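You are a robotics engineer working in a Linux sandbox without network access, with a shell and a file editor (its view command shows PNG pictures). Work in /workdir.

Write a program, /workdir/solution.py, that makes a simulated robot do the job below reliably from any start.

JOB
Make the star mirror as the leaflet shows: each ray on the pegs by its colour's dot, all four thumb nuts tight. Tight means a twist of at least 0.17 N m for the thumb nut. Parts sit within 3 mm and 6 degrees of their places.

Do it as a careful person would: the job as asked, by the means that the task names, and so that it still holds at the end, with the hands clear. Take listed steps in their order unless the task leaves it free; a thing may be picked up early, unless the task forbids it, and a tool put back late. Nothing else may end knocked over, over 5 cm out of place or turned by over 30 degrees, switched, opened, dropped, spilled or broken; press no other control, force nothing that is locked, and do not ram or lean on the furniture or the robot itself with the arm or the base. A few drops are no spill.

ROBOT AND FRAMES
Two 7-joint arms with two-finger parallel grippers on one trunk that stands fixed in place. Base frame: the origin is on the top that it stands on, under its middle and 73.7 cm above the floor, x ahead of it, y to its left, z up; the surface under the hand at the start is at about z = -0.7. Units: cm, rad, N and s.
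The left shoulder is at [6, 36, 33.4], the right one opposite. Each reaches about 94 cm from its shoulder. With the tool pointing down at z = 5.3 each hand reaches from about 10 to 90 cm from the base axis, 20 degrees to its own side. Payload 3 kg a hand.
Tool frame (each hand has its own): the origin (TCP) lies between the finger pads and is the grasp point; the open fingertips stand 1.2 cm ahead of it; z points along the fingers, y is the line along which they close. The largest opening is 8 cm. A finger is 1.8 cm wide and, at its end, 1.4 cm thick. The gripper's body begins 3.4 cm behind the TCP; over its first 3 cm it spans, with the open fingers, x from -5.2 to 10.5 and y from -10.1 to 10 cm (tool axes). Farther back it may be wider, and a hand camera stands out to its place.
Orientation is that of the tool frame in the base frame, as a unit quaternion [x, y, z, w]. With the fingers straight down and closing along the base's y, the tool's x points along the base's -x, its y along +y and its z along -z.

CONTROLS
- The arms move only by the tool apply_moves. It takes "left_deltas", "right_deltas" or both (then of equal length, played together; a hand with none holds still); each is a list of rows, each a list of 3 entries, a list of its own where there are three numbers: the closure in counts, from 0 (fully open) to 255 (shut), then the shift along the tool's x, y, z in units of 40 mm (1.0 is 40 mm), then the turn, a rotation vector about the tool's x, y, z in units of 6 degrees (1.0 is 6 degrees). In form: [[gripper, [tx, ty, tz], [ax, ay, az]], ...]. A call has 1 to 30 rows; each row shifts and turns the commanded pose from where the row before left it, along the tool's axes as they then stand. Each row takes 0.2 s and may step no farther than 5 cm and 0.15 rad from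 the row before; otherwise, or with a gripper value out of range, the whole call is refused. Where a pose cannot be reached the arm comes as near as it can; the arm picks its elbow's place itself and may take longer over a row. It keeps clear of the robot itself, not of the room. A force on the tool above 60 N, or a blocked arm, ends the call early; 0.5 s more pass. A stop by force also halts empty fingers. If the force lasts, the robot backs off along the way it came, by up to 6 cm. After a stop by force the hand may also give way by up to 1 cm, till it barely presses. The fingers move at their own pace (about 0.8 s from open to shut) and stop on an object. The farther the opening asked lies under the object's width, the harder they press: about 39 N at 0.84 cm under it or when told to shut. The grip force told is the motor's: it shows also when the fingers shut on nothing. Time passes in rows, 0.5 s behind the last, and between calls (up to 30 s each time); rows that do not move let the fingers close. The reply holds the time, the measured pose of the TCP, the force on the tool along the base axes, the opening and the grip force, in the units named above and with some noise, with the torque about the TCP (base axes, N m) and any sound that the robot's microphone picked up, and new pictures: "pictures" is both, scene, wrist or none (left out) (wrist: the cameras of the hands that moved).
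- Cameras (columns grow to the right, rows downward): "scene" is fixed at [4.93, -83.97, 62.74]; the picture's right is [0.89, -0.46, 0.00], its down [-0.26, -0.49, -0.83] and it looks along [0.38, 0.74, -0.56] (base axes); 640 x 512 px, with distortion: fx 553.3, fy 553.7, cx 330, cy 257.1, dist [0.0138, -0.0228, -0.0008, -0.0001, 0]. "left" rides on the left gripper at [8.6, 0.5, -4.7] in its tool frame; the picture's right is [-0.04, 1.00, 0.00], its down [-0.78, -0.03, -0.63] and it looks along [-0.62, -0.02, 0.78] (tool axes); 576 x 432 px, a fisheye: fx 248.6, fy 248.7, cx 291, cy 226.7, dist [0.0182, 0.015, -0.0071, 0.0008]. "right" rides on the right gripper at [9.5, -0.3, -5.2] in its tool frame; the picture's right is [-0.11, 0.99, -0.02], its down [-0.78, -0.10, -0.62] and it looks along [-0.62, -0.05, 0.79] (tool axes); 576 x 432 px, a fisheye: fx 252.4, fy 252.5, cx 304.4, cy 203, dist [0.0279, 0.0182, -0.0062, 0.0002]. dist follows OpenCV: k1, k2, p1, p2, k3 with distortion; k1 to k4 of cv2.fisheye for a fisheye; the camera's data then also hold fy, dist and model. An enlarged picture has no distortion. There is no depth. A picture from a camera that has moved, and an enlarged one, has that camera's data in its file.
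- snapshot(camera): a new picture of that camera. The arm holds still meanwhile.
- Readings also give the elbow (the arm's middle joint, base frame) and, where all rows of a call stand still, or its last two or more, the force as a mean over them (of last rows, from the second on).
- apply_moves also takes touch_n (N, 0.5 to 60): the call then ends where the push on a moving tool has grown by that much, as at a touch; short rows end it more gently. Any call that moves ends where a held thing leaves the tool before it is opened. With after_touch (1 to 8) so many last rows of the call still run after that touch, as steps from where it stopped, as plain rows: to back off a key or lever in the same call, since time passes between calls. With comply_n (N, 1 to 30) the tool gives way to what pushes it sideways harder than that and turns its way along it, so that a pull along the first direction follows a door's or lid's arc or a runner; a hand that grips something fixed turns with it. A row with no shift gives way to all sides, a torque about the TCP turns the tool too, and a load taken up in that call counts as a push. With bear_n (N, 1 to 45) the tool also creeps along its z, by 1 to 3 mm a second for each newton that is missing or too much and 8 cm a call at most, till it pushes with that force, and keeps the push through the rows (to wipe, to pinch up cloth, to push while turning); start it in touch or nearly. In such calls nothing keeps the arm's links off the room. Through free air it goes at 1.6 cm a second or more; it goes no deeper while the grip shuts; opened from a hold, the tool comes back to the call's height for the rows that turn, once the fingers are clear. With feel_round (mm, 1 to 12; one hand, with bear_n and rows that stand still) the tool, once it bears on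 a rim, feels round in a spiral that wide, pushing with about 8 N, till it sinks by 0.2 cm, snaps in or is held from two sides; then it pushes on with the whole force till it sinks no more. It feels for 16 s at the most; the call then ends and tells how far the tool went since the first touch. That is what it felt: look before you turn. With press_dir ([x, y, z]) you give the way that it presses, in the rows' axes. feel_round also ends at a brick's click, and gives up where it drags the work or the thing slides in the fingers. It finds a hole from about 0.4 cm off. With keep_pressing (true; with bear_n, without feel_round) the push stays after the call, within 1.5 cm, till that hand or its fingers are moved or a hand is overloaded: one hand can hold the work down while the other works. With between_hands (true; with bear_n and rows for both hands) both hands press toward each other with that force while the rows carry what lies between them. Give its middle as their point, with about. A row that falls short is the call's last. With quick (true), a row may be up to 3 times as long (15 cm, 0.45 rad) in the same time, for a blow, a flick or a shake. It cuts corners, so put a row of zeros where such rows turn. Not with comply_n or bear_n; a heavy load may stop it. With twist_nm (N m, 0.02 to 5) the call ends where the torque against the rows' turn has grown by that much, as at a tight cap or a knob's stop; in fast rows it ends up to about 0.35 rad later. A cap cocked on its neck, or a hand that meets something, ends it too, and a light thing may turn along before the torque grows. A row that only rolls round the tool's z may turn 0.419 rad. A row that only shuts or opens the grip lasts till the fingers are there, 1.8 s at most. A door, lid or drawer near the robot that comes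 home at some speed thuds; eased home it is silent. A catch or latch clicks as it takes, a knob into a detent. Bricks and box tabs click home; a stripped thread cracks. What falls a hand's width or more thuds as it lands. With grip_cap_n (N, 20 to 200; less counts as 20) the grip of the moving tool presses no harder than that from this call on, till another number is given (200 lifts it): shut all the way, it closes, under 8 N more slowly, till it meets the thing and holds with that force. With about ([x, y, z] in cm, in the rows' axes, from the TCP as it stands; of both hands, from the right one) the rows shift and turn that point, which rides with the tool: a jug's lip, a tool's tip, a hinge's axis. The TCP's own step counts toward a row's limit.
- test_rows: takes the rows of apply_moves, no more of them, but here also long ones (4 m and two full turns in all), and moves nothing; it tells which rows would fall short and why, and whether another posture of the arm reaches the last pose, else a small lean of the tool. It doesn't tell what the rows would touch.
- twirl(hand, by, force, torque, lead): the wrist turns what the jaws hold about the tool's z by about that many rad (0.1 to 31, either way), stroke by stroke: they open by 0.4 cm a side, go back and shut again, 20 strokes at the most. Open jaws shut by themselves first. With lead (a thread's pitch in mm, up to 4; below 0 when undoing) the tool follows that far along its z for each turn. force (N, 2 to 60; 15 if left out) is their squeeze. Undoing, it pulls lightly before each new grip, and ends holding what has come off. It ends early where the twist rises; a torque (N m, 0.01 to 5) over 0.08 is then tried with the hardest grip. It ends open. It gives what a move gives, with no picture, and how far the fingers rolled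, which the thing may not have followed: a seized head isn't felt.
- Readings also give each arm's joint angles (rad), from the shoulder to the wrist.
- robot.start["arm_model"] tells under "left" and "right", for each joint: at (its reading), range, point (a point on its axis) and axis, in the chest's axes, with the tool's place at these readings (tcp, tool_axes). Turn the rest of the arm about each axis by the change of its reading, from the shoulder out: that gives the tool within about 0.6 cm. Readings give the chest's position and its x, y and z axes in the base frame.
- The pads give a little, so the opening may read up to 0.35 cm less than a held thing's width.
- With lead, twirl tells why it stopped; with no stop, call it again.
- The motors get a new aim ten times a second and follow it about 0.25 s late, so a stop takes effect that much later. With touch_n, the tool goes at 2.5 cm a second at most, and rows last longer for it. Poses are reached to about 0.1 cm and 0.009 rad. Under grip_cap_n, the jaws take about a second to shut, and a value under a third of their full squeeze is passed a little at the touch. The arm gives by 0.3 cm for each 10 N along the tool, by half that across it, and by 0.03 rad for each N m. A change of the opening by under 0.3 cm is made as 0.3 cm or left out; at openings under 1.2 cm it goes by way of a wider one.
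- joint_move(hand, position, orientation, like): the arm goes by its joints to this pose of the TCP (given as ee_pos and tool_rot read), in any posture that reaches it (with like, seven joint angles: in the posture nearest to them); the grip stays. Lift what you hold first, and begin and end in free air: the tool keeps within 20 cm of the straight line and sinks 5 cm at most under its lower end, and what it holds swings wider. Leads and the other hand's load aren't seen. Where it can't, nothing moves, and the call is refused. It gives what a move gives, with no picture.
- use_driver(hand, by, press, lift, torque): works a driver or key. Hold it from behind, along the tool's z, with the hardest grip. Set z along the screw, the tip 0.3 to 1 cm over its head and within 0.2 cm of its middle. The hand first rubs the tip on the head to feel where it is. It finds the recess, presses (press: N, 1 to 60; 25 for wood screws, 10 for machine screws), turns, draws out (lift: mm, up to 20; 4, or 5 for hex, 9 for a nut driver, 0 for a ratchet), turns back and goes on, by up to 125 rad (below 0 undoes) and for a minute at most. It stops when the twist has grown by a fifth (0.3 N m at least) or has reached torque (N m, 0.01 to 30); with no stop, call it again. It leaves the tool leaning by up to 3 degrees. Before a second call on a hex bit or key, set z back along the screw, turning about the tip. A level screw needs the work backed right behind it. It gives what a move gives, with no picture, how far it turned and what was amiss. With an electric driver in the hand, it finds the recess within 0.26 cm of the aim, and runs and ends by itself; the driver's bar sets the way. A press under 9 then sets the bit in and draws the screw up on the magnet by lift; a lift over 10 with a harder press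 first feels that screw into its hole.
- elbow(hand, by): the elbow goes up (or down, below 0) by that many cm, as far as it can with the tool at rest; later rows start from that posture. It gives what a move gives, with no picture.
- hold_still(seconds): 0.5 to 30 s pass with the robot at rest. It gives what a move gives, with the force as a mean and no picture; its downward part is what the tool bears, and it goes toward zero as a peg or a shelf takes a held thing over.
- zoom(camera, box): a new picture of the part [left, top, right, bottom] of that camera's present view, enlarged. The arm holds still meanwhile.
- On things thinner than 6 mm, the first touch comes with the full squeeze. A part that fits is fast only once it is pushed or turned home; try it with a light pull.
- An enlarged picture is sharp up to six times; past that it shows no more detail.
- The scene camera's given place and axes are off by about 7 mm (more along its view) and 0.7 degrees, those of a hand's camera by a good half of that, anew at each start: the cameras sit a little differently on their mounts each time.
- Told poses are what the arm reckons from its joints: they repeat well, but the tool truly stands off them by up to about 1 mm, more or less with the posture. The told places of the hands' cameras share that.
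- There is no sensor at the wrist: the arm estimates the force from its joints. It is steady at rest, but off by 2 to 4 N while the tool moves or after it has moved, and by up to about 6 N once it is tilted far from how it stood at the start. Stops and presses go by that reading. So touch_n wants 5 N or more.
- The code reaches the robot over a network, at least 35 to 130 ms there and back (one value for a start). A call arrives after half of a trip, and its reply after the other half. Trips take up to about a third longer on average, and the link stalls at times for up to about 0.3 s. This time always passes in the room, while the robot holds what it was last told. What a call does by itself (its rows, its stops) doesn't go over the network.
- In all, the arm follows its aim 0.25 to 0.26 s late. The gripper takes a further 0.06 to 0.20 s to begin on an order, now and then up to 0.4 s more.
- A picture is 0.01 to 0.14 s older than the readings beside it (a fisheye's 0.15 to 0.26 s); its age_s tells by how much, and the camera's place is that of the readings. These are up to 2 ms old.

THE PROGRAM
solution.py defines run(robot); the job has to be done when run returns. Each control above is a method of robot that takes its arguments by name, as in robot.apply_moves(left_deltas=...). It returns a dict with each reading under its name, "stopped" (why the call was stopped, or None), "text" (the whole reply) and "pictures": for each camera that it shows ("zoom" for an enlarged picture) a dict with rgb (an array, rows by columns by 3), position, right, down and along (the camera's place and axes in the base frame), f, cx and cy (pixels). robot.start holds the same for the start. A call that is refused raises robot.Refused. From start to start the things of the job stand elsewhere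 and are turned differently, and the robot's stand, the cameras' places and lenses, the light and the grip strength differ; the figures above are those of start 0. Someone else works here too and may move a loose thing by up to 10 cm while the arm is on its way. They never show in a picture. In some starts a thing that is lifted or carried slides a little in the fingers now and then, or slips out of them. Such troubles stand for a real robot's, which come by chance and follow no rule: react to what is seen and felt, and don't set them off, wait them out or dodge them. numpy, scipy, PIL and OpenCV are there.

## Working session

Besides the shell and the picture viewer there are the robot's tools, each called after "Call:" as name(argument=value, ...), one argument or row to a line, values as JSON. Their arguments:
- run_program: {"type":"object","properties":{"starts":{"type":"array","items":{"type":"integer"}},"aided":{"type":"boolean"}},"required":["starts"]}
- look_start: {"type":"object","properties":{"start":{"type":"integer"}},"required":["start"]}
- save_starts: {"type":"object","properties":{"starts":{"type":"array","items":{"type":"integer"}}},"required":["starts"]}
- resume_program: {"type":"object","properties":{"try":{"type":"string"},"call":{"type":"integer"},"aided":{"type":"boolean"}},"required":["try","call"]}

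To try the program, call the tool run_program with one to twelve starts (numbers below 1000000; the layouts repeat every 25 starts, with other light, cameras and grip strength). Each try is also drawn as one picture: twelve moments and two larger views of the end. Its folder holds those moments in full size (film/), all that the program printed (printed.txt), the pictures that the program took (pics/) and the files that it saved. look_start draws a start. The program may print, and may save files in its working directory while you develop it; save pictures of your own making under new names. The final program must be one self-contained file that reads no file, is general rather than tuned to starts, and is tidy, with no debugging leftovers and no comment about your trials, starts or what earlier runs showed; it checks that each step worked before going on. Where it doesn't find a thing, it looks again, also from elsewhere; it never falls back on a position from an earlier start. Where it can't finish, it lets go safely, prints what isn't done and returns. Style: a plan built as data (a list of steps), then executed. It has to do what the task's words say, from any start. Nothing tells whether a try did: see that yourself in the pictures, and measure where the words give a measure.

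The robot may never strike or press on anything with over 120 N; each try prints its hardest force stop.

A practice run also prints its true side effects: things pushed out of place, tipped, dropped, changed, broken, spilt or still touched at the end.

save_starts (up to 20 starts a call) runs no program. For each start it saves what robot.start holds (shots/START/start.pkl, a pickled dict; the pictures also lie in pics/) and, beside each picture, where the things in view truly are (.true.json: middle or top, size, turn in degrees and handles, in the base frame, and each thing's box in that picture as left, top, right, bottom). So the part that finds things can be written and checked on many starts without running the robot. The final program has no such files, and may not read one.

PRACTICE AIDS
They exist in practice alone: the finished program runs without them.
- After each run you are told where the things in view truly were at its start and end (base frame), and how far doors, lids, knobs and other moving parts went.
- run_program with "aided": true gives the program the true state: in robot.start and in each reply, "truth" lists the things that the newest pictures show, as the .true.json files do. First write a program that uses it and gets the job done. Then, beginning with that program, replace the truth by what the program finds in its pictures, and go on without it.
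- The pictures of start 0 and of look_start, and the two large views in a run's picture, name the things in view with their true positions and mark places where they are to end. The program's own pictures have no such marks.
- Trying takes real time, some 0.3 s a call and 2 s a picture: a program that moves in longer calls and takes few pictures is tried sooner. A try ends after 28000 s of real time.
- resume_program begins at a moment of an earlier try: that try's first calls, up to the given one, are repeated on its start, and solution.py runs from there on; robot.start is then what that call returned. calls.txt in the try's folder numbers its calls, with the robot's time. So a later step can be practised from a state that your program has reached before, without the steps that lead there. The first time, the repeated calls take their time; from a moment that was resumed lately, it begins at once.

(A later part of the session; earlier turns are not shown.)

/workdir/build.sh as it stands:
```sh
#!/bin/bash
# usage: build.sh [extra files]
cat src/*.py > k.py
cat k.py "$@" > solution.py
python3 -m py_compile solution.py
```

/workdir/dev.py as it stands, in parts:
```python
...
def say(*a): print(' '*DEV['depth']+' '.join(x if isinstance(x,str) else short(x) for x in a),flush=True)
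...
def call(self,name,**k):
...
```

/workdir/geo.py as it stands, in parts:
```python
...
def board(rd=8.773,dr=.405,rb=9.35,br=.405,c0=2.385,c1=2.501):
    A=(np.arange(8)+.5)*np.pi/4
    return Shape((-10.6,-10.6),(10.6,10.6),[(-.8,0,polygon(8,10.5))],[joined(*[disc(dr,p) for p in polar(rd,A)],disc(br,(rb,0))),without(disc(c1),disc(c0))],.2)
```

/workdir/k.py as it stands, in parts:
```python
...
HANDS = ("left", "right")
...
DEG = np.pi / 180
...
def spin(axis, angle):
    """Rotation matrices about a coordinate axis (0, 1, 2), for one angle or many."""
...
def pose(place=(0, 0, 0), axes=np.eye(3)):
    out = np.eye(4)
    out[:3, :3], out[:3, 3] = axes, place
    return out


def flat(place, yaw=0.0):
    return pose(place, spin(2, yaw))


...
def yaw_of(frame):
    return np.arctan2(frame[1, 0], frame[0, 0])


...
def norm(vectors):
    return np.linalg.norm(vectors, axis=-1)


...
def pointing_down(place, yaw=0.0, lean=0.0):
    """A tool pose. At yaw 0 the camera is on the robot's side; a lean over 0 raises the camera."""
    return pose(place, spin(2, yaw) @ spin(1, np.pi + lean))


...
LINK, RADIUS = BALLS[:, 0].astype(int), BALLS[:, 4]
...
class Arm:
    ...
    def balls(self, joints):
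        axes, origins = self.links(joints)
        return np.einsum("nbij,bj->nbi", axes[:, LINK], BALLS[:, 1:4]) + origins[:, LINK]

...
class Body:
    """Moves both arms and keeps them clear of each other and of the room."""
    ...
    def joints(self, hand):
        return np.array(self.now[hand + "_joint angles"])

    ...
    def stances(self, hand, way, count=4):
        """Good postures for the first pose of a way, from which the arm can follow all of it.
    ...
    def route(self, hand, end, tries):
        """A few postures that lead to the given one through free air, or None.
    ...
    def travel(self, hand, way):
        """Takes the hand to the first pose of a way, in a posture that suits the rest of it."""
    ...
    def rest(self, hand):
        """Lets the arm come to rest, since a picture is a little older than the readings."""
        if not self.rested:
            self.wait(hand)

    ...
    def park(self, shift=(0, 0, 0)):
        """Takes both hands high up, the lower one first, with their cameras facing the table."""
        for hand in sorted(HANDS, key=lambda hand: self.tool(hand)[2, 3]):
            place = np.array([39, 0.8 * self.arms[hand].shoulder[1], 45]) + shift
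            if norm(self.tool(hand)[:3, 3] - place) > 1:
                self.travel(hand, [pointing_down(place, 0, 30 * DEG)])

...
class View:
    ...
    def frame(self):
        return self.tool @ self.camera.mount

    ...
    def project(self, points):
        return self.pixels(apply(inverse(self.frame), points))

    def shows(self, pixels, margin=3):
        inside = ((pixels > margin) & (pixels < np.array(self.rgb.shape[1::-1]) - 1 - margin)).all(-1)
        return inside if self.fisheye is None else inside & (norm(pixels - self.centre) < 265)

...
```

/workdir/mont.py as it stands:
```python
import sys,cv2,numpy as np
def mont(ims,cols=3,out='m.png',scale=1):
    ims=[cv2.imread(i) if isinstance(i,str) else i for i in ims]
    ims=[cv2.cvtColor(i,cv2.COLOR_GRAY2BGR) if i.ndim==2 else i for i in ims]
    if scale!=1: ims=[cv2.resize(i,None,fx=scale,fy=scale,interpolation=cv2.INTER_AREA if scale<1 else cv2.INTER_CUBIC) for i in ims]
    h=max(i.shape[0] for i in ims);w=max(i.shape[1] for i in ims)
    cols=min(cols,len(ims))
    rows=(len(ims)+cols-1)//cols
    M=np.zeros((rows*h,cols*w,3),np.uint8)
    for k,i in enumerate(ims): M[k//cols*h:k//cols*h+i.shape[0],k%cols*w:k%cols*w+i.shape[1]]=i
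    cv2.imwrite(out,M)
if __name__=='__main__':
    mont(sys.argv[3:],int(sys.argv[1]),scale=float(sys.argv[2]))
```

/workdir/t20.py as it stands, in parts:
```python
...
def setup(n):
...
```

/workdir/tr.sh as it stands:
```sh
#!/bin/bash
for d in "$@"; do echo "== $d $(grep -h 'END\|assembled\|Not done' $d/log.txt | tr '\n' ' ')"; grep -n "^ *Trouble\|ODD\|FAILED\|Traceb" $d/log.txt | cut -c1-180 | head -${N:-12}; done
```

Call:
run_program(
  starts=[35,75,57,33,61,31],
)

```text
start 35: the program ran to its end; ended at 144 s after 103 calls; force stops 0; side effects: none; picture: runs/025_start35/film.png
truly, at the start (base frame, cm): forked ray middle [28.3, -3.4, 1.2], turned -176.0 degrees; forked ray middle [37.8, 43.7, 1.2], turned 10.0 degrees; forked ray middle [27.1, 5.3, 1.2], turned -178.0 degrees; forked ray middle [42.3, 6.2, 1.2], turned -168.0 degrees; forked ray middle [23.8, 41.6, 1.2], turned 15.0 degrees; forked ray middle [37.4, 51.7, 1.2], turned 12.0 degrees; forked ray middle [23.0, 49.9, 1.2], turned -173.0 degrees; forked ray middle [42.6, -2.1, 1.2], turned 13.0 degrees; hanger strap middle [37.2, 60.9, 1.2], turned -105.0 degrees; round mirror middle [20.8, -18.5, 0.8], turned 36.0 degrees; clamp ring middle [44.1, -11.1, 1.3], turned -83.0 degrees; thumb nut middle [17.7, 58.3, 0.8], turned -176.0 degrees; thumb nut middle [14.9, 60.7, 0.8], turned -8.0 degrees; thumb nut middle [23.6, 58.9, 0.8], turned -1.0 degrees; thumb nut middle [31.6, 67.2, 0.1], turned 104.0 degrees; leaflet middle [59.3, 27.0, 12.9], turned -84.0 degrees
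truly, at the end (base frame, cm): forked ray middle [28.3, -3.4, 1.2], turned -176.0 degrees; forked ray middle [37.8, 43.7, 1.2], turned 10.0 degrees; forked ray middle [27.1, 5.3, 1.2], turned -178.0 degrees; forked ray middle [42.3, 6.2, 1.2], turned -168.0 degrees; forked ray middle [23.8, 41.6, 1.2], turned 15.0 degrees; forked ray middle [37.4, 51.7, 1.2], turned 12.0 degrees; forked ray middle [23.0, 49.9, 1.2], turned -173.0 degrees; forked ray middle [42.6, -2.1, 1.2], turned 13.0 degrees; hanger strap middle [37.2, 60.9, 1.2], turned -105.0 degrees; round mirror middle [20.8, -18.5, 0.8], turned 36.0 degrees; clamp ring middle [44.1, -11.1, 1.3], turned -83.0 degrees; thumb nut middle [17.7, 58.3, 0.8], turned -176.0 degrees; thumb nut middle [14.9, 60.7, 0.8], turned -8.0 degrees; thumb nut middle [23.6, 58.9, 0.8], turned -1.0 degrees; thumb nut middle [31.6, 67.2, 0.1], turned 104.0 degrees; leaflet middle [59.3, 27.0, 12.9], turned -84.0 degrees

start 75: the program ran to its end; ended at 1111 s after 910 calls; force stops 0; side effects: none; picture: runs/025_start75/film.png
truly, at the start (base frame, cm): forked ray middle [28.1, 21.5, 1.1], turned 15.0 degrees; forked ray middle [31.0, -22.4, 1.1], turned -166.0 degrees; forked ray middle [45.6, -29.5, 1.1], turned 16.0 degrees; forked ray middle [44.6, -21.1, 1.1], turned -1.0 degrees; forked ray middle [28.0, 14.0, 1.1], turned 10.0 degrees; forked ray middle [41.9, 22.4, 1.1], turned 15.0 degrees; forked ray middle [42.8, 14.8, 1.1], turned 170.0 degrees; forked ray middle [31.9, -29.9, 1.1], turned -174.0 degrees; hanger strap middle [41.4, 31.8, 1.1], turned 68.0 degrees; round mirror middle [27.0, -41.5, 0.9], turned -39.0 degrees; clamp ring middle [46.4, -38.0, 1.2], turned -102.0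 degrees; thumb nut middle [24.6, 34.8, 0.8], turned -161.0 degrees; thumb nut middle [31.5, 30.2, 0.8], turned -47.0 degrees; thumb nut middle [28.6, 39.0, -0.1], turned 166.0 degrees; leaflet middle [64.8, -1.3, 13.5], turned -87.0 degrees; eight-sided backboard middle [36.8, -3.9, 1.6], turned -86.0 degrees
truly, at the end (base frame, cm): forked ray middle [29.6, -7.3, 1.2], turned -155.0 degrees; forked ray middle [44.2, -6.5, 1.2], turned -19.0 degrees; forked ray middle [40.2, -11.0, 1.2], turned -64.0 degrees; forked ray middle [29.3, -1.3, 1.2], turned 160.0 degrees; forked ray middle [43.8, -0.4, 1.2], turned 25.0 degrees; forked ray middle [39.3, 3.5, 1.2], turned 71.0 degrees; forked ray middle [33.3, 3.2, 1.2], turned 113.0 degrees; forked ray middle [34.1, -11.4, 1.2], turned -109.0 degrees; hanger strap middle [45.0, -3.4, 1.2], turned -87.0 degrees; round mirror middle [36.7, -3.8, 1.7], turned -115.0 degrees; clamp ring middle [36.7, -3.8, 1.6], turned -87.0 degrees; thumb nut middle [40.8, -3.6, 2.5], turned -151.0 degrees; thumb nut middle [36.5, 0.2, 2.5], turned -179.0 degrees; thumb nut middle [36.9, -7.9, 2.5], turned 59.0 degrees; thumb nut middle [32.7, -4.1, 2.5], turned -23.0 degrees

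start 57: the program ran to its end; ended at 1152 s after 942 calls; force stops 0; side effects: none; picture: runs/025_start57/film.png
truly, at the start (base frame, cm): forked ray middle [29.5, -0.8, 1.0], turned 180.0 degrees; forked ray middle [21.6, 43.3, 1.0], turned 10.0 degrees; forked ray middle [43.5, 1.8, 1.0], turned -160.0 degrees; forked ray middle [44.6, -6.2, 1.0], turned -158.0 degrees; forked ray middle [37.4, 37.2, 1.0], turned -166.0 degrees; forked ray middle [36.2, 45.6, 1.0], turned -169.0 degrees; forked ray middle [30.6, -8.5, 1.0], turned 10.0 degrees; forked ray middle [23.3, 34.9, 1.0], turned -153.0 degrees; hanger strap middle [34.5, 54.4, 1.0], turned 114.0 degrees; round mirror middle [26.9, -19.3, 0.8], turned -141.0 degrees; clamp ring middle [46.8, -15.4, 1.1], turned 97.0 degrees; thumb nut middle [14.4, 49.0, 0.7], turned -154.0 degrees; thumb nut middle [17.8, 60.2, -0.1], turned 175.0 degrees; thumb nut middle [24.4, 54.7, 0.7], turned -136.0 degrees; thumb nut middle [31.0, 58.7, 0.7], turned 18.0 degrees; leaflet middle [60.3, 23.2, 12.7], turned -80.0 degrees
truly, at the end (base frame, cm): forked ray middle [37.3, 11.4, 1.1], turned -59.0 degrees; forked ray middle [31.3, 10.4, 1.1], turned -104.0 degrees; forked ray middle [29.0, 25.1, 1.1], turned 122.0 degrees; forked ray middle [40.9, 16.3, 1.1], turned -14.0 degrees; forked ray middle [40.0, 22.4, 1.1], turned 30.0 degrees; forked ray middle [25.4, 20.1, 1.1], turned 166.0 degrees; forked ray middle [26.3, 14.0, 1.1], turned -149.0 degrees; forked ray middle [35.1, 26.0, 1.1], turned 76.0 degrees; hanger strap middle [41.5, 19.4, 1.1], turned -82.0 degrees; round mirror middle [33.2, 18.2, 1.7], turned -105.0 degrees; clamp ring middle [33.2, 18.2, 1.6], turned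 99.0 degrees; thumb nut middle [33.8, 14.1, 2.4], turned -113.0 degrees; thumb nut middle [37.2, 18.8, 2.4], turned -81.0 degrees; thumb nut middle [32.5, 22.3, 2.5], turned 98.0 degrees; thumb nut middle [29.1, 17.6, 2.4], turned 149.0 degrees; leaflet middle [60.3, 23.2, 12.7], turned -80.0 degrees

start 33: the program ran to its end; ended at 133 s after 101 calls; force stops 0; side effects: none; picture: runs/025_start33/film.png
truly, at the start (base frame, cm): forked ray middle [24.8, 41.8, 1.2], turned 177.0 degrees; forked ray middle [23.7, 49.6, 1.2], turned 178.0 degrees; forked ray middle [39.0, 42.6, 1.2], turned 168.0 degrees; forked ray middle [27.4, -5.1, 1.2], turned -1.0 degrees; forked ray middle [39.0, 50.8, 1.2], turned -3.0 degrees; forked ray middle [41.8, -4.1, 1.2], turned 175.0 degrees; forked ray middle [27.2, 3.3, 1.2], turned 179.0 degrees; forked ray middle [41.3, 4.0, 1.2], turned -178.0 degrees; hanger strap middle [38.7, 60.4, 1.2], turned -119.0 degrees; round mirror middle [18.0, -14.9, 0.7], turned -85.0 degrees; clamp ring middle [42.9, -13.4, 1.3], turned -94.0 degrees; thumb nut middle [17.3, 55.3, 0.8], turned -121.0 degrees; thumb nut middle [16.7, 62.2, 0.8], turned 150.0 degrees; thumb nut middle [27.0, 55.8, 0.8], turned -71.0 degrees; thumb nut middle [30.7, 65.3, 0.8], turned -156.0 degrees; leaflet middle [60.6, 32.2, 12.5], turned -88.0 degrees
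truly, at the end (base frame, cm): forked ray middle [24.8, 41.8, 1.2], turned 177.0 degrees; forked ray middle [23.7, 49.6, 1.2], turned 178.0 degrees; forked ray middle [39.0, 42.6, 1.2], turned 168.0 degrees; forked ray middle [27.4, -5.1, 1.2], turned -1.0 degrees; forked ray middle [39.0, 50.8, 1.2], turned -3.0 degrees; forked ray middle [41.8, -4.1, 1.2], turned 175.0 degrees; forked ray middle [27.2, 3.3, 1.2], turned 179.0 degrees; forked ray middle [41.3, 4.0, 1.2], turned -178.0 degrees; hanger strap middle [38.7, 60.4, 1.2], turned -119.0 degrees; round mirror middle [18.0, -14.9, 0.7], turned -85.0 degrees; clamp ring middle [42.9, -13.4, 1.3], turned -94.0 degrees; thumb nut middle [17.3, 55.3, 0.8], turned -121.0 degrees; thumb nut middle [16.7, 62.2, 0.8], turned 150.0 degrees; thumb nut middle [27.0, 55.8, 0.8], turned -71.0 degrees; thumb nut middle [30.7, 65.3, 0.8], turned -156.0 degrees; leaflet middle [60.6, 32.2, 12.5], turned -88.0 degrees

start 61: the program ran to its end; ended at 443 s after 367 calls; force stops 0; side effects: none; picture: runs/025_start61/film.png
truly, at the start (base frame, cm): forked ray middle [38.0, 41.9, 1.1], turned 161.0 degrees; forked ray middle [49.6, 30.4, 1.1], turned -10.0 degrees; forked ray middle [27.3, -2.9, 1.1], turned 178.0 degrees; forked ray middle [35.6, 34.2, 1.1], turned -9.0 degrees; forked ray middle [39.1, -14.5, 1.1], turned 160.0 degrees; forked ray middle [51.2, 38.5, 1.1], turned 161.0 degrees; forked ray middle [41.1, -5.4, 1.1], turned -20.0 degrees; forked ray middle [25.3, -11.1, 1.1], turned 3.0 degrees; hanger strap middle [54.7, 48.3, 1.1], turned -125.0 degrees; round mirror middle [16.8, -25.5, 0.7], turned 173.0 degrees; clamp ring middle [36.8, -23.3, 1.2], turned 71.0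 degrees; thumb nut middle [31.2, 47.6, 0.7], turned -125.0 degrees; thumb nut middle [35.3, 61.3, -0.1], turned -20.0 degrees; thumb nut middle [44.3, 45.0, 0.7], turned 13.0 degrees; thumb nut middle [45.4, 54.2, 0.7], turned 100.0 degrees; leaflet middle [65.3, 1.3, 13.4], turned -104.0 degrees
truly, at the end (base frame, cm): forked ray middle [46.6, 15.2, 1.2], turned 9.0 degrees; forked ray middle [31.8, 18.9, 1.2], turned 144.0 degrees; forked ray middle [39.6, 5.7, 1.2], turned -81.0 degrees; forked ray middle [43.3, 20.6, 1.2], turned 54.0 degrees; forked ray middle [37.2, 22.2, 1.2], turned 99.0 degrees; forked ray middle [33.5, 7.3, 1.2], turned -127.0 degrees; forked ray middle [30.3, 12.7, 1.2], turned -171.0 degrees; forked ray middle [45.1, 9.0, 1.2], turned -36.0 degrees; hanger strap middle [46.9, 11.9, 1.2], turned -104.0 degrees; round mirror middle [16.8, -25.5, 0.7], turned 173.0 degrees; clamp ring middle [36.8, -23.3, 1.2], turned 71.0 degrees; thumb nut middle [31.2, 47.6, 0.7], turned -125.0 degrees; thumb nut middle [35.3, 61.3, -0.1], turned -20.0 degrees; thumb nut middle [44.3, 45.0, 0.7], turned 13.0 degrees; thumb nut middle [45.4, 54.2, 0.7], turned 100.0 degrees

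start 31: the program ran to its end; ended at 1156 s after 897 calls; force stops 0; side effects: none; picture: runs/025_start31/film.png
truly, at the start (base frame, cm): forked ray middle [43.4, -6.8, 1.2], turned -21.0 degrees; forked ray middle [29.9, 31.7, 1.2], turned -13.0 degrees; forked ray middle [28.5, -6.1, 1.2], turned -11.0 degrees; forked ray middle [30.7, 40.4, 1.2], turned 161.0 degrees; forked ray middle [45.2, 30.8, 1.2], turned -176.0 degrees; forked ray middle [45.3, 39.9, 1.2], turned 6.0 degrees; forked ray middle [27.7, -15.1, 1.2], turned 12.0 degrees; forked ray middle [42.6, -15.2, 1.2], turned -5.0 degrees; hanger strap middle [46.0, 49.3, 1.2], turned -93.0 degrees; round mirror middle [20.6, -21.6, 1.0], turned 155.0 degrees; clamp ring middle [42.2, -25.2, 1.3], turned 88.0 degrees; thumb nut middle [16.8, 49.1, 0.0], turned 25.0 degrees; thumb nut middle [22.3, 57.8, 0.0], turned -86.0 degrees; thumb nut middle [34.1, 48.8, 0.8], turned 84.0 degrees; thumb nut middle [38.9, 52.1, 0.8], turned 111.0 degrees; leaflet middle [65.4, 11.4, 13.4], turned -95.0 degrees
truly, at the end (base frame, cm): forked ray middle [28.8, 9.6, 1.3], turned -163.0 degrees; forked ray middle [33.0, 4.8, 1.3], turned -117.0 degrees; forked ray middle [39.4, 4.4, 1.3], turned -72.0 degrees; forked ray middle [40.5, 19.9, 1.3], turned 64.0 degrees; forked ray middle [44.7, 15.0, 1.3], turned 18.0 degrees; forked ray middle [29.3, 16.0, 1.3], turned 151.0 degrees; forked ray middle [34.1, 20.3, 1.3], turned 109.0 degrees; forked ray middle [44.2, 8.5, 1.3], turned -27.0 degrees; hanger strap middle [45.5, 11.7, 1.3], turned -95.0 degrees; round mirror middle [36.8, 12.3, 1.9], turned -162.0 degrees; clamp ring middle [36.7, 12.3, 1.7], turned 85.0 degrees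; thumb nut middle [41.0, 12.0, 2.7], turned -106.0 degrees; thumb nut middle [32.4, 12.6, 2.7], turned -54.0 degrees; thumb nut middle [37.0, 16.6, 2.7], turned -175.0 degrees; thumb nut middle [36.4, 7.9, 2.7], turned 13.0 degrees
```

```bash
cd /workdir; ./tr.sh runs/025*
```

```text
== runs/025_start31 The star mirror is assembled and its four nuts are tight. END 1681.0481715202332 1155.7 
74:  ODD refused joint_move it found no way there; nothing moved [ 0.13  0.36  0.82  2.56  2.46 -0.42 -1.81] [ 1.06  0.57  0.04  1.96 -0.07  0.59 -0.77]
75:  ODD refused joint_move it found no way there; nothing moved [ 0.13  0.36  0.82  2.56  2.46 -0.42 -1.81] [ 0.6   0.47  0.43  2.26  1.2   0.08 -1.29]
121:  ODD refused joint_move it found no way there; nothing moved [-0.78  0.26  0.78  2.66  2.59 -0.35  0.18] [ 0.31  0.1   0.14  2.78 -0.06  0.26  1.63]
122:  ODD refused joint_move it found no way there; nothing moved [-0.78  0.26  0.78  2.66  2.59 -0.35  0.18] [-0.23  0.18  0.46  2.72  1.27 -0.05  0.9 ]
139:  ODD posture [ 0.58 -0.02  0.13  2.98 -0.    0.17 -2.87] [ 1.04 -0.02 -0.34  2.98 -0.05  0.18 -2.85]
283:  ODD refused joint_move it found no way there; nothing moved [-1.08  0.21  0.52  2.82  2.61 -0.35  0.13] [ 0.25 -0.04  0.15  2.8   0.26  0.15  0.34]
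284:  ODD refused joint_move it found no way there; nothing moved [-1.08  0.21  0.52  2.82  2.61 -0.35  0.13] [-0.42  0.08  0.34  2.81  1.43 -0.1   0.23]
364:  ODD posture [0.45 0.05 0.1  2.71 0.06 0.56 0.18] [ 0.67  0.05 -0.12  2.7   0.09  0.56  0.15]
== runs/025_start33 Not done: END 102.19502091407776 133.1 
13:Trouble: the left arm finds no clear way to [33. 28. 20.]
26:Trouble: the left arm finds no clear way to [33. 28. 20.]
39:Trouble: the left arm finds no clear way to [33. 28. 20.]
== runs/025_start35 Not done: END 109.278728723526 143.8 
13:Trouble: the left arm finds no clear way to [33. 29. 20.]
26:Trouble: the left arm finds no clear way to [33. 29. 20.]
39:Trouble: the left arm finds no clear way to [33. 29. 20.]
== runs/025_start57 The star mirror is assembled and its four nuts are tight. END 1660.188042640686 1151.9 
18: ODD posture [ 0.09  0.01  0.48  2.95 -0.03  0.19  0.78] [-0.23  0.01  0.79  2.95 -0.06  0.18  0.79]
48:  ODD posture [ 0.33  0.02 -0.43  2.94 -0.47  0.18  0.6 ] [ 0.65  0.02 -0.73  2.94 -0.41  0.18  0.55]
122:   #232 joint_move stopped (right hand): the arm was blocked (hand on something outside); the commanded pose is now the ODD the right wrist leant on something, up to 80 N | har
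124:Trouble: stopped (right hand): the arm was blocked (hand on something outside); the commanded pose is now the measured one
128:   #233 joint_move None ODD hardest press of base, trunk or arm so far: 76 N | stops so far: 1 <38.99 -28.81 44.98 y-180.0 t29.9>
131:    #234 apply_moves None ODD hardest press of base, trunk or arm so far: 76 N | stops so far: 1 <38.99 28.74 44.99 y-179.8 t30.0>
132:  ODD posture [-0.22  0.02 -0.1   2.96 -0.11  0.15 -0.02] [-0.37  0.02  0.04  2.95 -0.13  0.15 -0.01]
133:    #235 joint_move None ODD hardest press of base, trunk or arm so far: 76 N | stops so far: 1 <36.97 45.76 7.71 y-169.2 t1.4>
134:    #236 apply_moves None ODD hardest press of base, trunk or arm so far: 76 N | stops so far: 1 <36.97 45.75 7.71 y-169.3 t1.3>
136:    #238 apply_moves None ODD hardest press of base, trunk or arm so far: 76 N | stops so far: 1 <36.98 45.76 3.47 y-169.0 t0.1>
137:    #239 apply_moves None ODD hardest press of base, trunk or arm so far: 76 N | stops so far: 1 <36.97 45.77 3.49 y-169.0 t0.1>
139:    #241 apply_moves None ODD hardest press of base, trunk or arm so far: 76 N | stops so far: 1 <37.06 45.81 3.44 y-169.0 t0.1>
== runs/025_start61 Not done: END 521.7916615009308 432.4 
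45:  ODD posture [-0.08  0.04 -0.09  2.92  0.01  0.18 -0.51] [-0.29  0.04  0.11  2.92 -0.02  0.18 -0.49]
127:  ODD refused joint_move it found no way there; nothing moved [ 0.03  0.21  0.09  2.62 -0.06  0.3  -3.14] [ 0.02  0.39  0.71  2.46  2.54 -0.45 -2.53]
128:  ODD refused joint_move it found no way there; nothing moved [-0.01  0.3   0.43  2.56  1.16 -0.08 -2.77] [ 0.02  0.39  0.71  2.46  2.54 -0.45 -2.53]
187:Trouble: no mirror is seen within reach
194:Trouble: no mirror is seen within reach
201:Trouble: no mirror is seen within reach
208:Trouble: no mirror is seen within reach
215:Trouble: no mirror is seen within reach
222:Trouble: no mirror is seen within reach
229:Trouble: no mirror is seen within reach
236:Trouble: no mirror is seen within reach
== runs/025_start75 The star mirror is assembled and its four nuts are tight. END 1696.554519891739 1110.9 
189:  ODD posture [-0.08 -0.01 -0.28  2.66 -2.04 -0.02  0.11] [ 0.23 -0.01 -0.58  2.66 -2.06 -0.03  0.13]
195:  ODD refused joint_move it found no way there; nothing moved [ 0.41  0.17 -0.83  2.78 -2.67 -0.28  0.1 ] [ 0.8   0.21  0.01  2.58 -0.01  0.36 -0.05]
196:  ODD refused joint_move it found no way there; nothing moved [ 0.41  0.17 -0.83  2.78 -2.67 -0.28  0.1 ] [ 0.61  0.19 -0.41  2.68 -1.34  0.04  0.03]
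```

```bash
cd /workdir && sed -n 106,128p runs/025_start57/log.txt | cut -c1-420; sed -n 226,234p runs/025_start57/calls.txt; ls runs/025_start57/film
```

```text
 survey  [pink ray] @250 #201
 choose  pink ray<24.26 35.39 0.72 y-152.6 t0.0> pink ray at 67.5 -> {right pink ray<24.26 35.39 0.72 y-152.6 t0.0> <0.23 0.00 0.97 y180.0 t0.0>}
 pick  {right pink ray<24.26 35.39 0.72 y-152.6 t0.0> <0.23 0.00 0.97 y180.0 t0.0>} @253 #202
  locate #207 pink ray <24.26 35.39 0.72 y-152.6 t0.0> -> S0.80<24.33 35.42 0.89 y-152.7 t0.1> d [-0.08  0.01  0.17 -0.02  0.12 -0.06] 0.2s
  locate #210 pink ray <24.33 35.42 0.89 y-152.7 t0.0> -> S0.86<24.34 35.43 0.89 y-152.7 t0.2> d [-0.01 -0.01  0.01  0.11  0.14  0.01] 0.1s
  closed 1.15 56.10 [0.4 1.9 1.5] <24.14 35.37 1.81 y27.3 t0.2> [ 0.66  1.09 -1.24 -1.83]
 insert  {right pink ray<24.34 35.43 0.89 y-152.7 t0.0> <0.23 0.00 0.97 y180.0 t0.0>} pink ray at 67.5 @268 #214
  locate #216 pink ray <24.31 35.43 6.84 y-152.7 t0.2> -> S0.79<24.23 35.40 6.86 y-152.8 t0.2> d [ 0.08 -0.01  0.01 -0.02 -0.07 -0.07] 1.1s
  board #221 0.98 [-0.03  0.01 -0.03 -0.04] 
  locate #224 pink ray <34.56 25.05 3.31 y77.9 t0.1> -> S0.76<34.53 25.01 3.30 y77.9 t0.1> d [-0.04  0.02 -0.01  0.07 -0.05 -0.01] 0.9s
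 board #230 0.97 [ 0.03 -0.01 -0.02  0.01] 
  locate #231 pink ray <34.59 25.03 1.01 y77.7 t0.0> -> S0.82<34.55 25.02 0.94 y77.9 t0.2> d [-0.02  0.03 -0.06  0.01 -0.2   0.14] 0.1s
  offsets [ 0.06  0.01 -0.04]
 confirm  right pink ray<34.59 25.03 1.01 y77.7 t0.0> pink ray at 67.5 -> True
fit  pink ray at 157.5 @287 #231
 survey  [pink ray] @287 #231
   #232 joint_move stopped (right hand): the arm was blocked (hand on something outside); the commanded pose is now the ODD the right wrist leant on something, up to 80 N | hardest press of base, trunk or arm so far: 76 N | stops so far: 1 <58.08 -29.45 44.10 y176.0 t21.8>
 !! fit Trouble('stopped (right hand): the arm was blocked (hand on something outside); the commanded pose is now the measured one')
Trouble: stopped (right hand): the arm was blocked (hand on something outside); the commanded pose is now the measured one
recover  @290 #232
fit  pink ray at 157.5 @290 #232
 survey  [pink ray] @290 #232
   #233 joint_move None ODD hardest press of base, trunk or arm so far: 76 N | stops so far: 1 <38.99 -28.81 44.98 y-180.0 t29.9>
226 283.2 s apply_moves
227 284.6 s apply_moves
228 286.2 s apply_moves
229 286.9 s apply_moves
230 287.0 s snapshot
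231 287.1 s zoom
232 289.6 s joint_move
233 291.2 s joint_move
234 292.2 s apply_moves
00_0s.png
01_39s.png
02_92s.png
03_131s.png
04_185s.png
05_290s.png
06_399s.png
07_612s.png
08_716s.png
09_839s.png
10_1032s.png
11_1152s.png
```

```bash
cd /workdir && python3 mont.py 3 0.8 runs/025_start57/film/05_290s.png runs/025_start57/pics/000_right.png $(ls runs/025_start57/pics/*_right.png | sed -n 2p)
```

```text
(no output)
```

View /workdir/m.png

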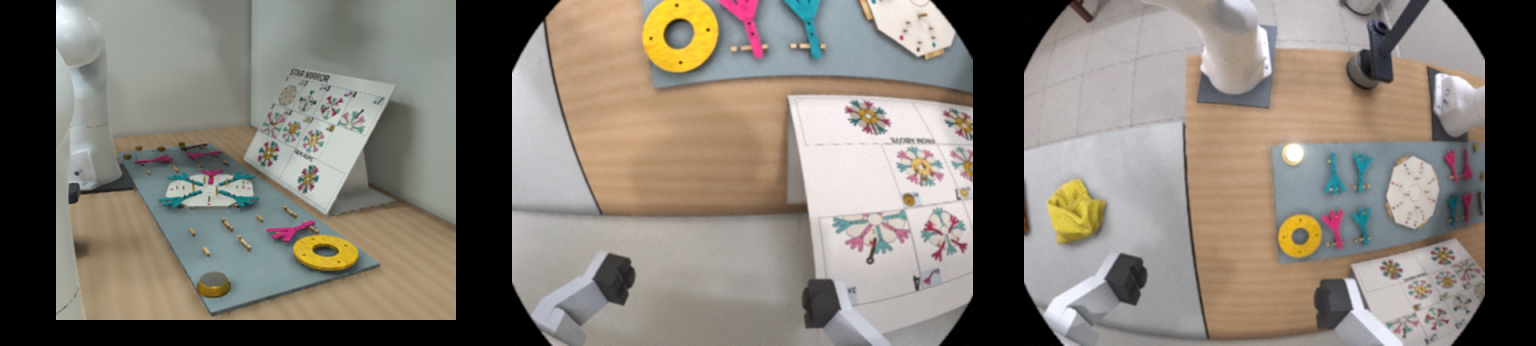

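```bash
cd /workdir && cat > t25.py <<'E'
from t20 import *
from mont import mont
ims=[];S=2
X,Y=np.meshgrid(np.arange(100,30,-1/S),np.arange(110,-70,-1/S),indexing='ij')
for n in range(12):
    R,B,N,F=setup(n); P=np.stack([X,Y,0*X+N.board[2,3]-1.75],-1); out=np.zeros((*X.shape,3),'u1'); best=np.full(X.shape,1e9)
    for h in HANDS:
        V=N.cameras[h].lens; uv=V.project(P); c=norm(P-V.frame[:3,3]); ok=V.shows(uv)&(c<best)
        im=cv2.remap(V.rgb[...,::-1].astype('u1'),uv.astype('f4'),None,1); out[ok]=im[ok]; best[ok]=c[ok]
    for x in (60,70,80,90): cv2.line(out,(0,(100-x)*S),(2000,(100-x)*S),(255,0,0),1); cv2.putText(out,str(x),(0,(100-x)*S),0,.35,(0,255,255))
    for y in (-40,0,40,80): cv2.line(out,((110-y)*S,0),((110-y)*S,2000),(255,0,0),1); cv2.putText(out,str(y),((110-y)*S,10),0,.35,(0,255,255))
    cv2.putText(out,'%d x%.0f %.0fdeg'%(n,N.board[0,3],yaw_of(N.board)/DEG),(2,135),0,.45,(0,255,255)); ims.append(out)
mont(ims,3,scale=1.25)
E
python3 t25.py
```

```text
(no output)
```

View /workdir/m.png

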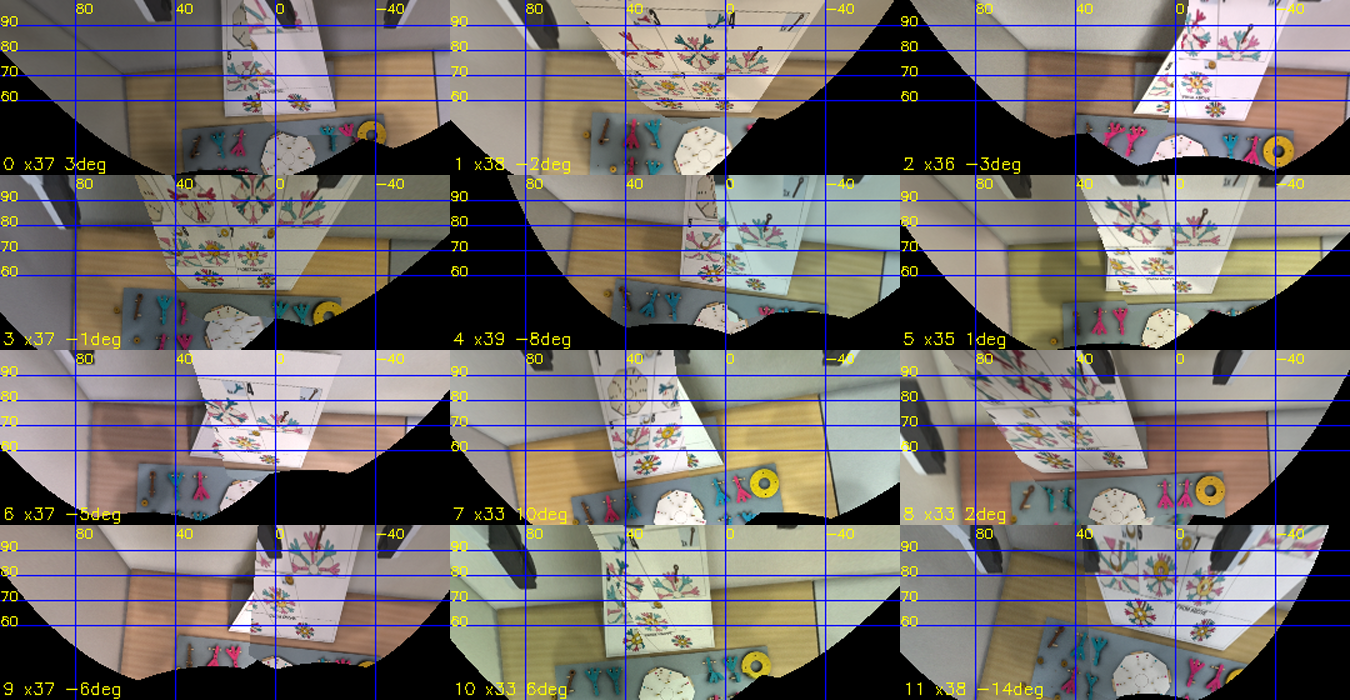

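```bash
cd /workdir && cat > x3.py <<'E'
@wrapped
def run(robot):
    B=Body(robot); out=[]
    for h,s in (('right',-1),('left',1)):
        for k,(y,z) in enumerate(((36,30),(20,36))):
            T=pointing_down((50,s*y,z),np.pi,135*DEG)
            T=pointing_down((50,s*y,z),0,-50*DEG)@flat((0,0,0),0)
            T=pose(T[:3,3],spin(0,s*(1.2 if k else 0))@T[:3,:3])
            try: B.travel(h,[T])
            except Trouble as e: say(str(e)); continue
            B.rest(h); p=B.call('snapshot',camera=h)['pictures'][h]; cv2.imwrite('up%s%d.png'%(h,k),p['rgb'][::-1,::-1,::-1]); out.append(p)
        B.park()
    pickle.dump(out,open('up.pkl','wb'))
E
./build.sh dev.py x3.py; head -9 runs/025_start57/calls.txt | tr '\n' ' '
```

```text
1 2.7 s apply_moves 2 4.4 s apply_moves 3 6.2 s joint_move 4 8.0 s joint_move 5 8.8 s apply_moves 6 8.8 s snapshot 7 9.0 s snapshot 8 9.2 s zoom 9 11.7 s joint_move 
```

Call:
resume_program(
  try="025_start57",
  call=7,
)

```text
start 57: the program ran to its end; ended at 37 s after 20 calls; force stops 0; side effects: none; picture: runs/026_start57/film.png
truly, at the start (base frame, cm): forked ray middle [29.5, -0.8, 1.0], turned 180.0 degrees; forked ray middle [21.6, 43.3, 1.0], turned 10.0 degrees; forked ray middle [43.5, 1.8, 1.0], turned -160.0 degrees; forked ray middle [44.6, -6.2, 1.0], turned -158.0 degrees; forked ray middle [37.4, 37.2, 1.0], turned -166.0 degrees; forked ray middle [36.2, 45.6, 1.0], turned -169.0 degrees; forked ray middle [30.6, -8.5, 1.0], turned 10.0 degrees; forked ray middle [23.3, 34.9, 1.0], turned -153.0 degrees; hanger strap middle [34.5, 54.4, 1.0], turned 114.0 degrees; round mirror middle [26.9, -19.3, 0.8], turned -141.0 degrees; clamp ring middle [46.8, -15.4, 1.1], turned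 97.0 degrees; thumb nut middle [14.4, 49.0, 0.7], turned -154.0 degrees; thumb nut middle [17.8, 60.2, -0.1], turned 175.0 degrees; thumb nut middle [24.4, 54.7, 0.7], turned -136.0 degrees; thumb nut middle [31.0, 58.7, 0.7], turned 18.0 degrees; leaflet middle [60.3, 23.2, 12.7], turned -80.0 degrees
truly, at the end (base frame, cm): forked ray middle [29.5, -0.8, 1.0], turned 180.0 degrees; forked ray middle [21.6, 43.3, 1.0], turned 10.0 degrees; forked ray middle [43.5, 1.8, 1.0], turned -160.0 degrees; forked ray middle [44.6, -6.2, 1.0], turned -158.0 degrees; forked ray middle [37.4, 37.2, 1.0], turned -166.0 degrees; forked ray middle [36.2, 45.6, 1.0], turned -169.0 degrees; forked ray middle [30.6, -8.5, 1.0], turned 10.0 degrees; forked ray middle [23.3, 34.9, 1.0], turned -153.0 degrees; hanger strap middle [34.5, 54.4, 1.0], turned 114.0 degrees; round mirror middle [26.9, -19.3, 0.8], turned -141.0 degrees; clamp ring middle [46.8, -15.4, 1.1], turned 97.0 degrees; thumb nut middle [14.4, 49.0, 0.7], turned -154.0 degrees; thumb nut middle [17.8, 60.2, -0.1], turned 175.0 degrees; thumb nut middle [24.4, 54.7, 0.7], turned -136.0 degrees; thumb nut middle [31.0, 58.7, 0.7], turned 18.0 degrees; leaflet middle [60.3, 23.2, 12.7], turned -80.0 degrees
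```

```bash
cd /workdir && cat runs/026*/log.txt | cut -c1-200; python3 mont.py 2 0.9 runs/026*/up*.png
```

```text
ODD posture [ 0.21 -0.4   0.02  2.83 -0.11 -0.17  0.01] [ 0.16 -0.4  -0.01  2.82 -0.4  -0.17  0.24]
END 19.338654041290283 36.8
```

View /workdir/m.png

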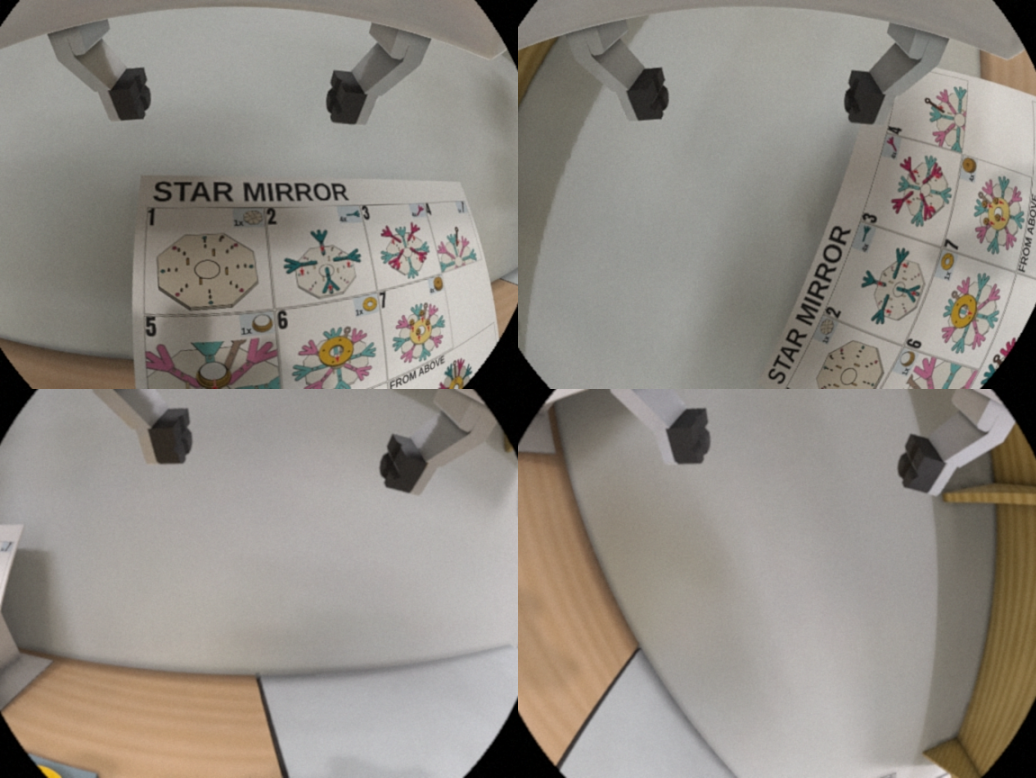

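```bash
cd /workdir && cat > x3.py <<'E'
@wrapped
def run(robot):
    B=Body(robot); out={}
    for h,s in (('right',-1),('left',1)):
        for k,(x,y,z,yaw) in enumerate(((36,14,30,0),(36,14,45,0),(36,14,45,s*.9))):
            axes=spin(2,yaw)@spin(1,-.35)@spin(0,s*-1.57)@pointing_down((0,0,0),0,-50*DEG)[:3,:3]
            try: B.travel(h,[pose((x,s*y,z),axes)])
            except Trouble as e: say(str(e)); continue
            B.rest(h); p=B.call('snapshot',camera=h)['pictures'][h]; cv2.imwrite('up%s%d.png'%(h,k),p['rgb'][:,:,::-1]); out[h,k]=p
        B.park()
    pickle.dump(out,open('up.pkl','wb'))
E
./build.sh dev.py x3.py
```

```text
(no output)
```

Call:
resume_program(
  try="025_start57",
  call=7,
)

```text
start 57: the program crashed; ended at 9 s after 0 calls; force stops 0; side effects: none; picture: runs/027_start57/film.png
truly, at the start (base frame, cm): forked ray middle [29.5, -0.8, 1.0], turned 180.0 degrees; forked ray middle [21.6, 43.3, 1.0], turned 10.0 degrees; forked ray middle [43.5, 1.8, 1.0], turned -160.0 degrees; forked ray middle [44.6, -6.2, 1.0], turned -158.0 degrees; forked ray middle [37.4, 37.2, 1.0], turned -166.0 degrees; forked ray middle [36.2, 45.6, 1.0], turned -169.0 degrees; forked ray middle [30.6, -8.5, 1.0], turned 10.0 degrees; forked ray middle [23.3, 34.9, 1.0], turned -153.0 degrees; hanger strap middle [34.5, 54.4, 1.0], turned 114.0 degrees; round mirror middle [26.9, -19.3, 0.8], turned -141.0 degrees; clamp ring middle [46.8, -15.4, 1.1], turned 97.0 degrees; thumb nut middle [14.4, 49.0, 0.7], turned -154.0 degrees; thumb nut middle [17.8, 60.2, -0.1], turned 175.0 degrees; thumb nut middle [24.4, 54.7, 0.7], turned -136.0 degrees; thumb nut middle [31.0, 58.7, 0.7], turned 18.0 degrees; leaflet middle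 [60.3, 23.2, 12.7], turned -80.0 degrees
truly, at the end (base frame, cm): forked ray middle [29.5, -0.8, 1.0], turned 180.0 degrees; forked ray middle [21.6, 43.3, 1.0], turned 10.0 degrees; forked ray middle [43.5, 1.8, 1.0], turned -160.0 degrees; forked ray middle [44.6, -6.2, 1.0], turned -158.0 degrees; forked ray middle [37.4, 37.2, 1.0], turned -166.0 degrees; forked ray middle [36.2, 45.6, 1.0], turned -169.0 degrees; forked ray middle [30.6, -8.5, 1.0], turned 10.0 degrees; forked ray middle [23.3, 34.9, 1.0], turned -153.0 degrees; hanger strap middle [34.5, 54.4, 1.0], turned 114.0 degrees; round mirror middle [26.9, -19.3, 0.8], turned -141.0 degrees; clamp ring middle [46.8, -15.4, 1.1], turned 97.0 degrees; thumb nut middle [14.4, 49.0, 0.7], turned -154.0 degrees; thumb nut middle [17.8, 60.2, -0.1], turned 175.0 degrees; thumb nut middle [24.4, 54.7, 0.7], turned -136.0 degrees; thumb nut middle [31.0, 58.7, 0.7], turned 18.0 degrees; leaflet middle [60.3, 23.2, 12.7], turned -80.0 degrees
Traceback (most recent call last):
  File "solution.py", line 1667, in run
    print('END',time.time()-t,DEV['body'].now['clock']); sys.stdout.close(); sys.stdout=old
                              ^^^^^^^^^^^^^^^
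AttributeError: 'NoneType' object has no attribute 'now'
```

```bash
cd /workdir && cat runs/027*/log.txt | cut -c1-200; ls runs/027*/up*.png; python3 mont.py 2 1 runs/027*/up*[01].png
```

```text
the right arm finds no clear way to [ 36. -14.  30.]
the right arm finds no clear way to [ 36. -14.  45.]
the right arm finds no clear way to [ 36. -14.  45.]
the left arm finds no clear way to [36. 14. 30.]
the left arm finds no clear way to [36. 14. 45.]
the left arm finds no clear way to [36. 14. 45.]ls: cannot access 'runs/027*/up*.png': No such file or directory
[ WARN:0@0.007] global loadsave.cpp:275 findDecoder imread_('runs/027*/up*[01].png'): can't open/read file: check file path/integrity
Traceback (most recent call last):
  File "/workdir/mont.py", line 13, in <module>
    mont(sys.argv[3:],int(sys.argv[1]),scale=float(sys.argv[2]))
    ~~~~^^^^^^^^^^^^^^^^^^^^^^^^^^^^^^^^^^^^^^^^^^^^^^^^^^^^^^^^
  File "/workdir/mont.py", line 4, in mont
    ims=[cv2.cvtColor(i,cv2.COLOR_GRAY2BGR) if i.ndim==2 else i for i in ims]
                                               ^^^^^^
AttributeError: 'NoneType' object has no attribute 'ndim'
```

View /workdir/m.png

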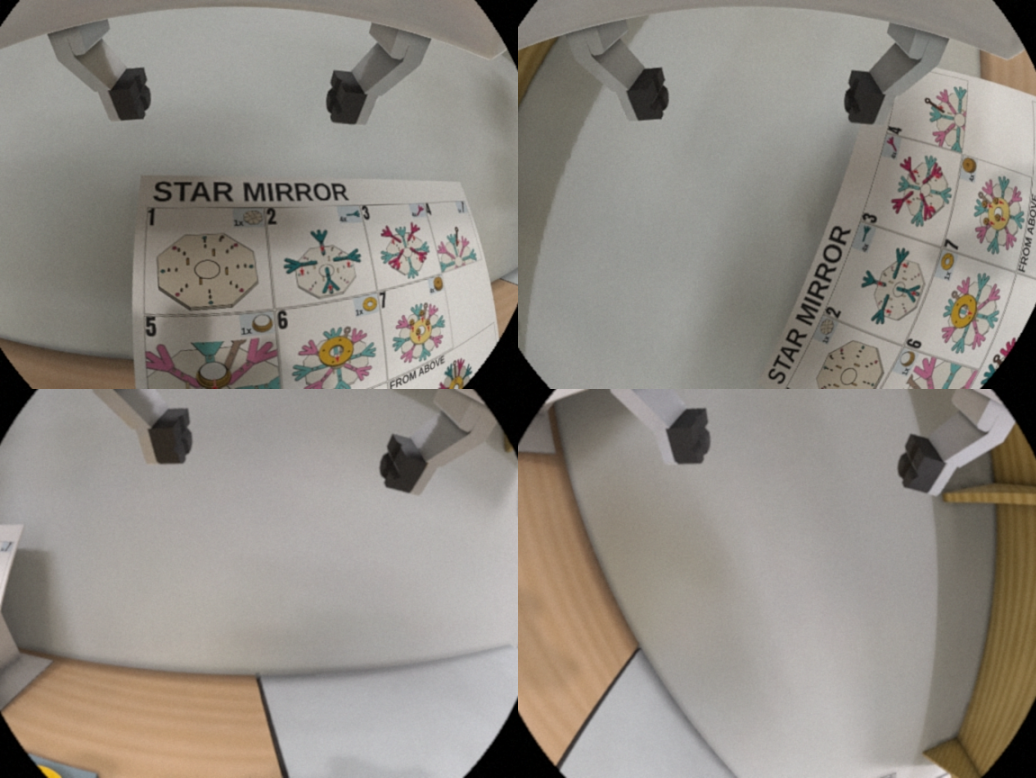

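```bash
cd /workdir && python3 - <<'E'
from t20 import *
R,B,N,F=setup(7); B.room=None
for x,y,z,roll,lean in itertools.product((30,42),(36,),(45,60),(90,180),(-30,-60)):
    axes=spin(0,roll*DEG)@pointing_down((0,0,0),0,lean*DEG)[:3,:3]
    st=B.stances('right',[pose((x,-y,z),axes)])
    if st:
        r=B.route('right',st[0][1],1500)
        if r:
            q=np.vstack([np.linspace(a,b,20) for a,b in zip([B.joints('right')]+r,r)]); print(x,y,z,roll,lean,len(r),st[0][1],(B.arms['right'].balls(q)[...,0]+RADIUS).max())
print((B.arms['right'].balls(B.joints('right'))[0]+RADIUS[:,None]).max(0))
E
```

```text
30 36 60 90 -30 1 [-0.69 -1.13 -0.21  2.74  1.36  1.82 -0.05] 55.80665385395318
30 36 60 90 -60 3 [ 0.38 -1.34 -0.55  2.55 -2.64 -0.53 -2.57] 59.87348242997886
42 36 45 90 -30 1 [-0.59 -0.66 -0.04  2.8   1.5   1.64 -0.57] 55.80665385395318
42 36 45 90 -60 2 [ 0.66 -1.32 -0.64  2.88  2.08  0.04 -1.13] 55.80665385395318
42 36 60 90 -30 1 [ 0.8  -1.4  -0.76  2.67  0.55  0.6   0.31] 55.80665385395318
42 36 60 90 -60 1 [ 0.33 -1.18 -0.23  2.75  1.4   0.29 -0.05] 55.80665385395318
42 36 60 180 -30 3 [ 0.72 -1.13 -0.79  2.97  2.68  1.45 -0.57] 55.80665385395318
[ 55.81 -18.01  78.77]
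```

```bash
cd /workdir && cat > x3.py <<'E'
@wrapped
def run(robot):
    B=Body(robot); out={}
    for h,s in (('right',-1),('left',1)):
        for k,(x,y,z,lean) in enumerate(((42,36,45,-30),(42,36,60,-30))):
            axes=spin(0,-s*1.57)@pointing_down((0,0,0),0,lean*DEG)[:3,:3]
            try: B.travel(h,[pose((x,s*y,z),axes)])
            except Trouble as e: say(str(e)); continue
            B.rest(h); p=B.call('snapshot',camera=h)['pictures'][h]; cv2.imwrite('up%s%d.png'%(h,k),p['rgb'][:,:,::-1]); out[h,k]=p
        B.park()
    pickle.dump(out,open('up.pkl','wb'))
E
./build.sh dev.py x3.py
```

```text
(no output)
```

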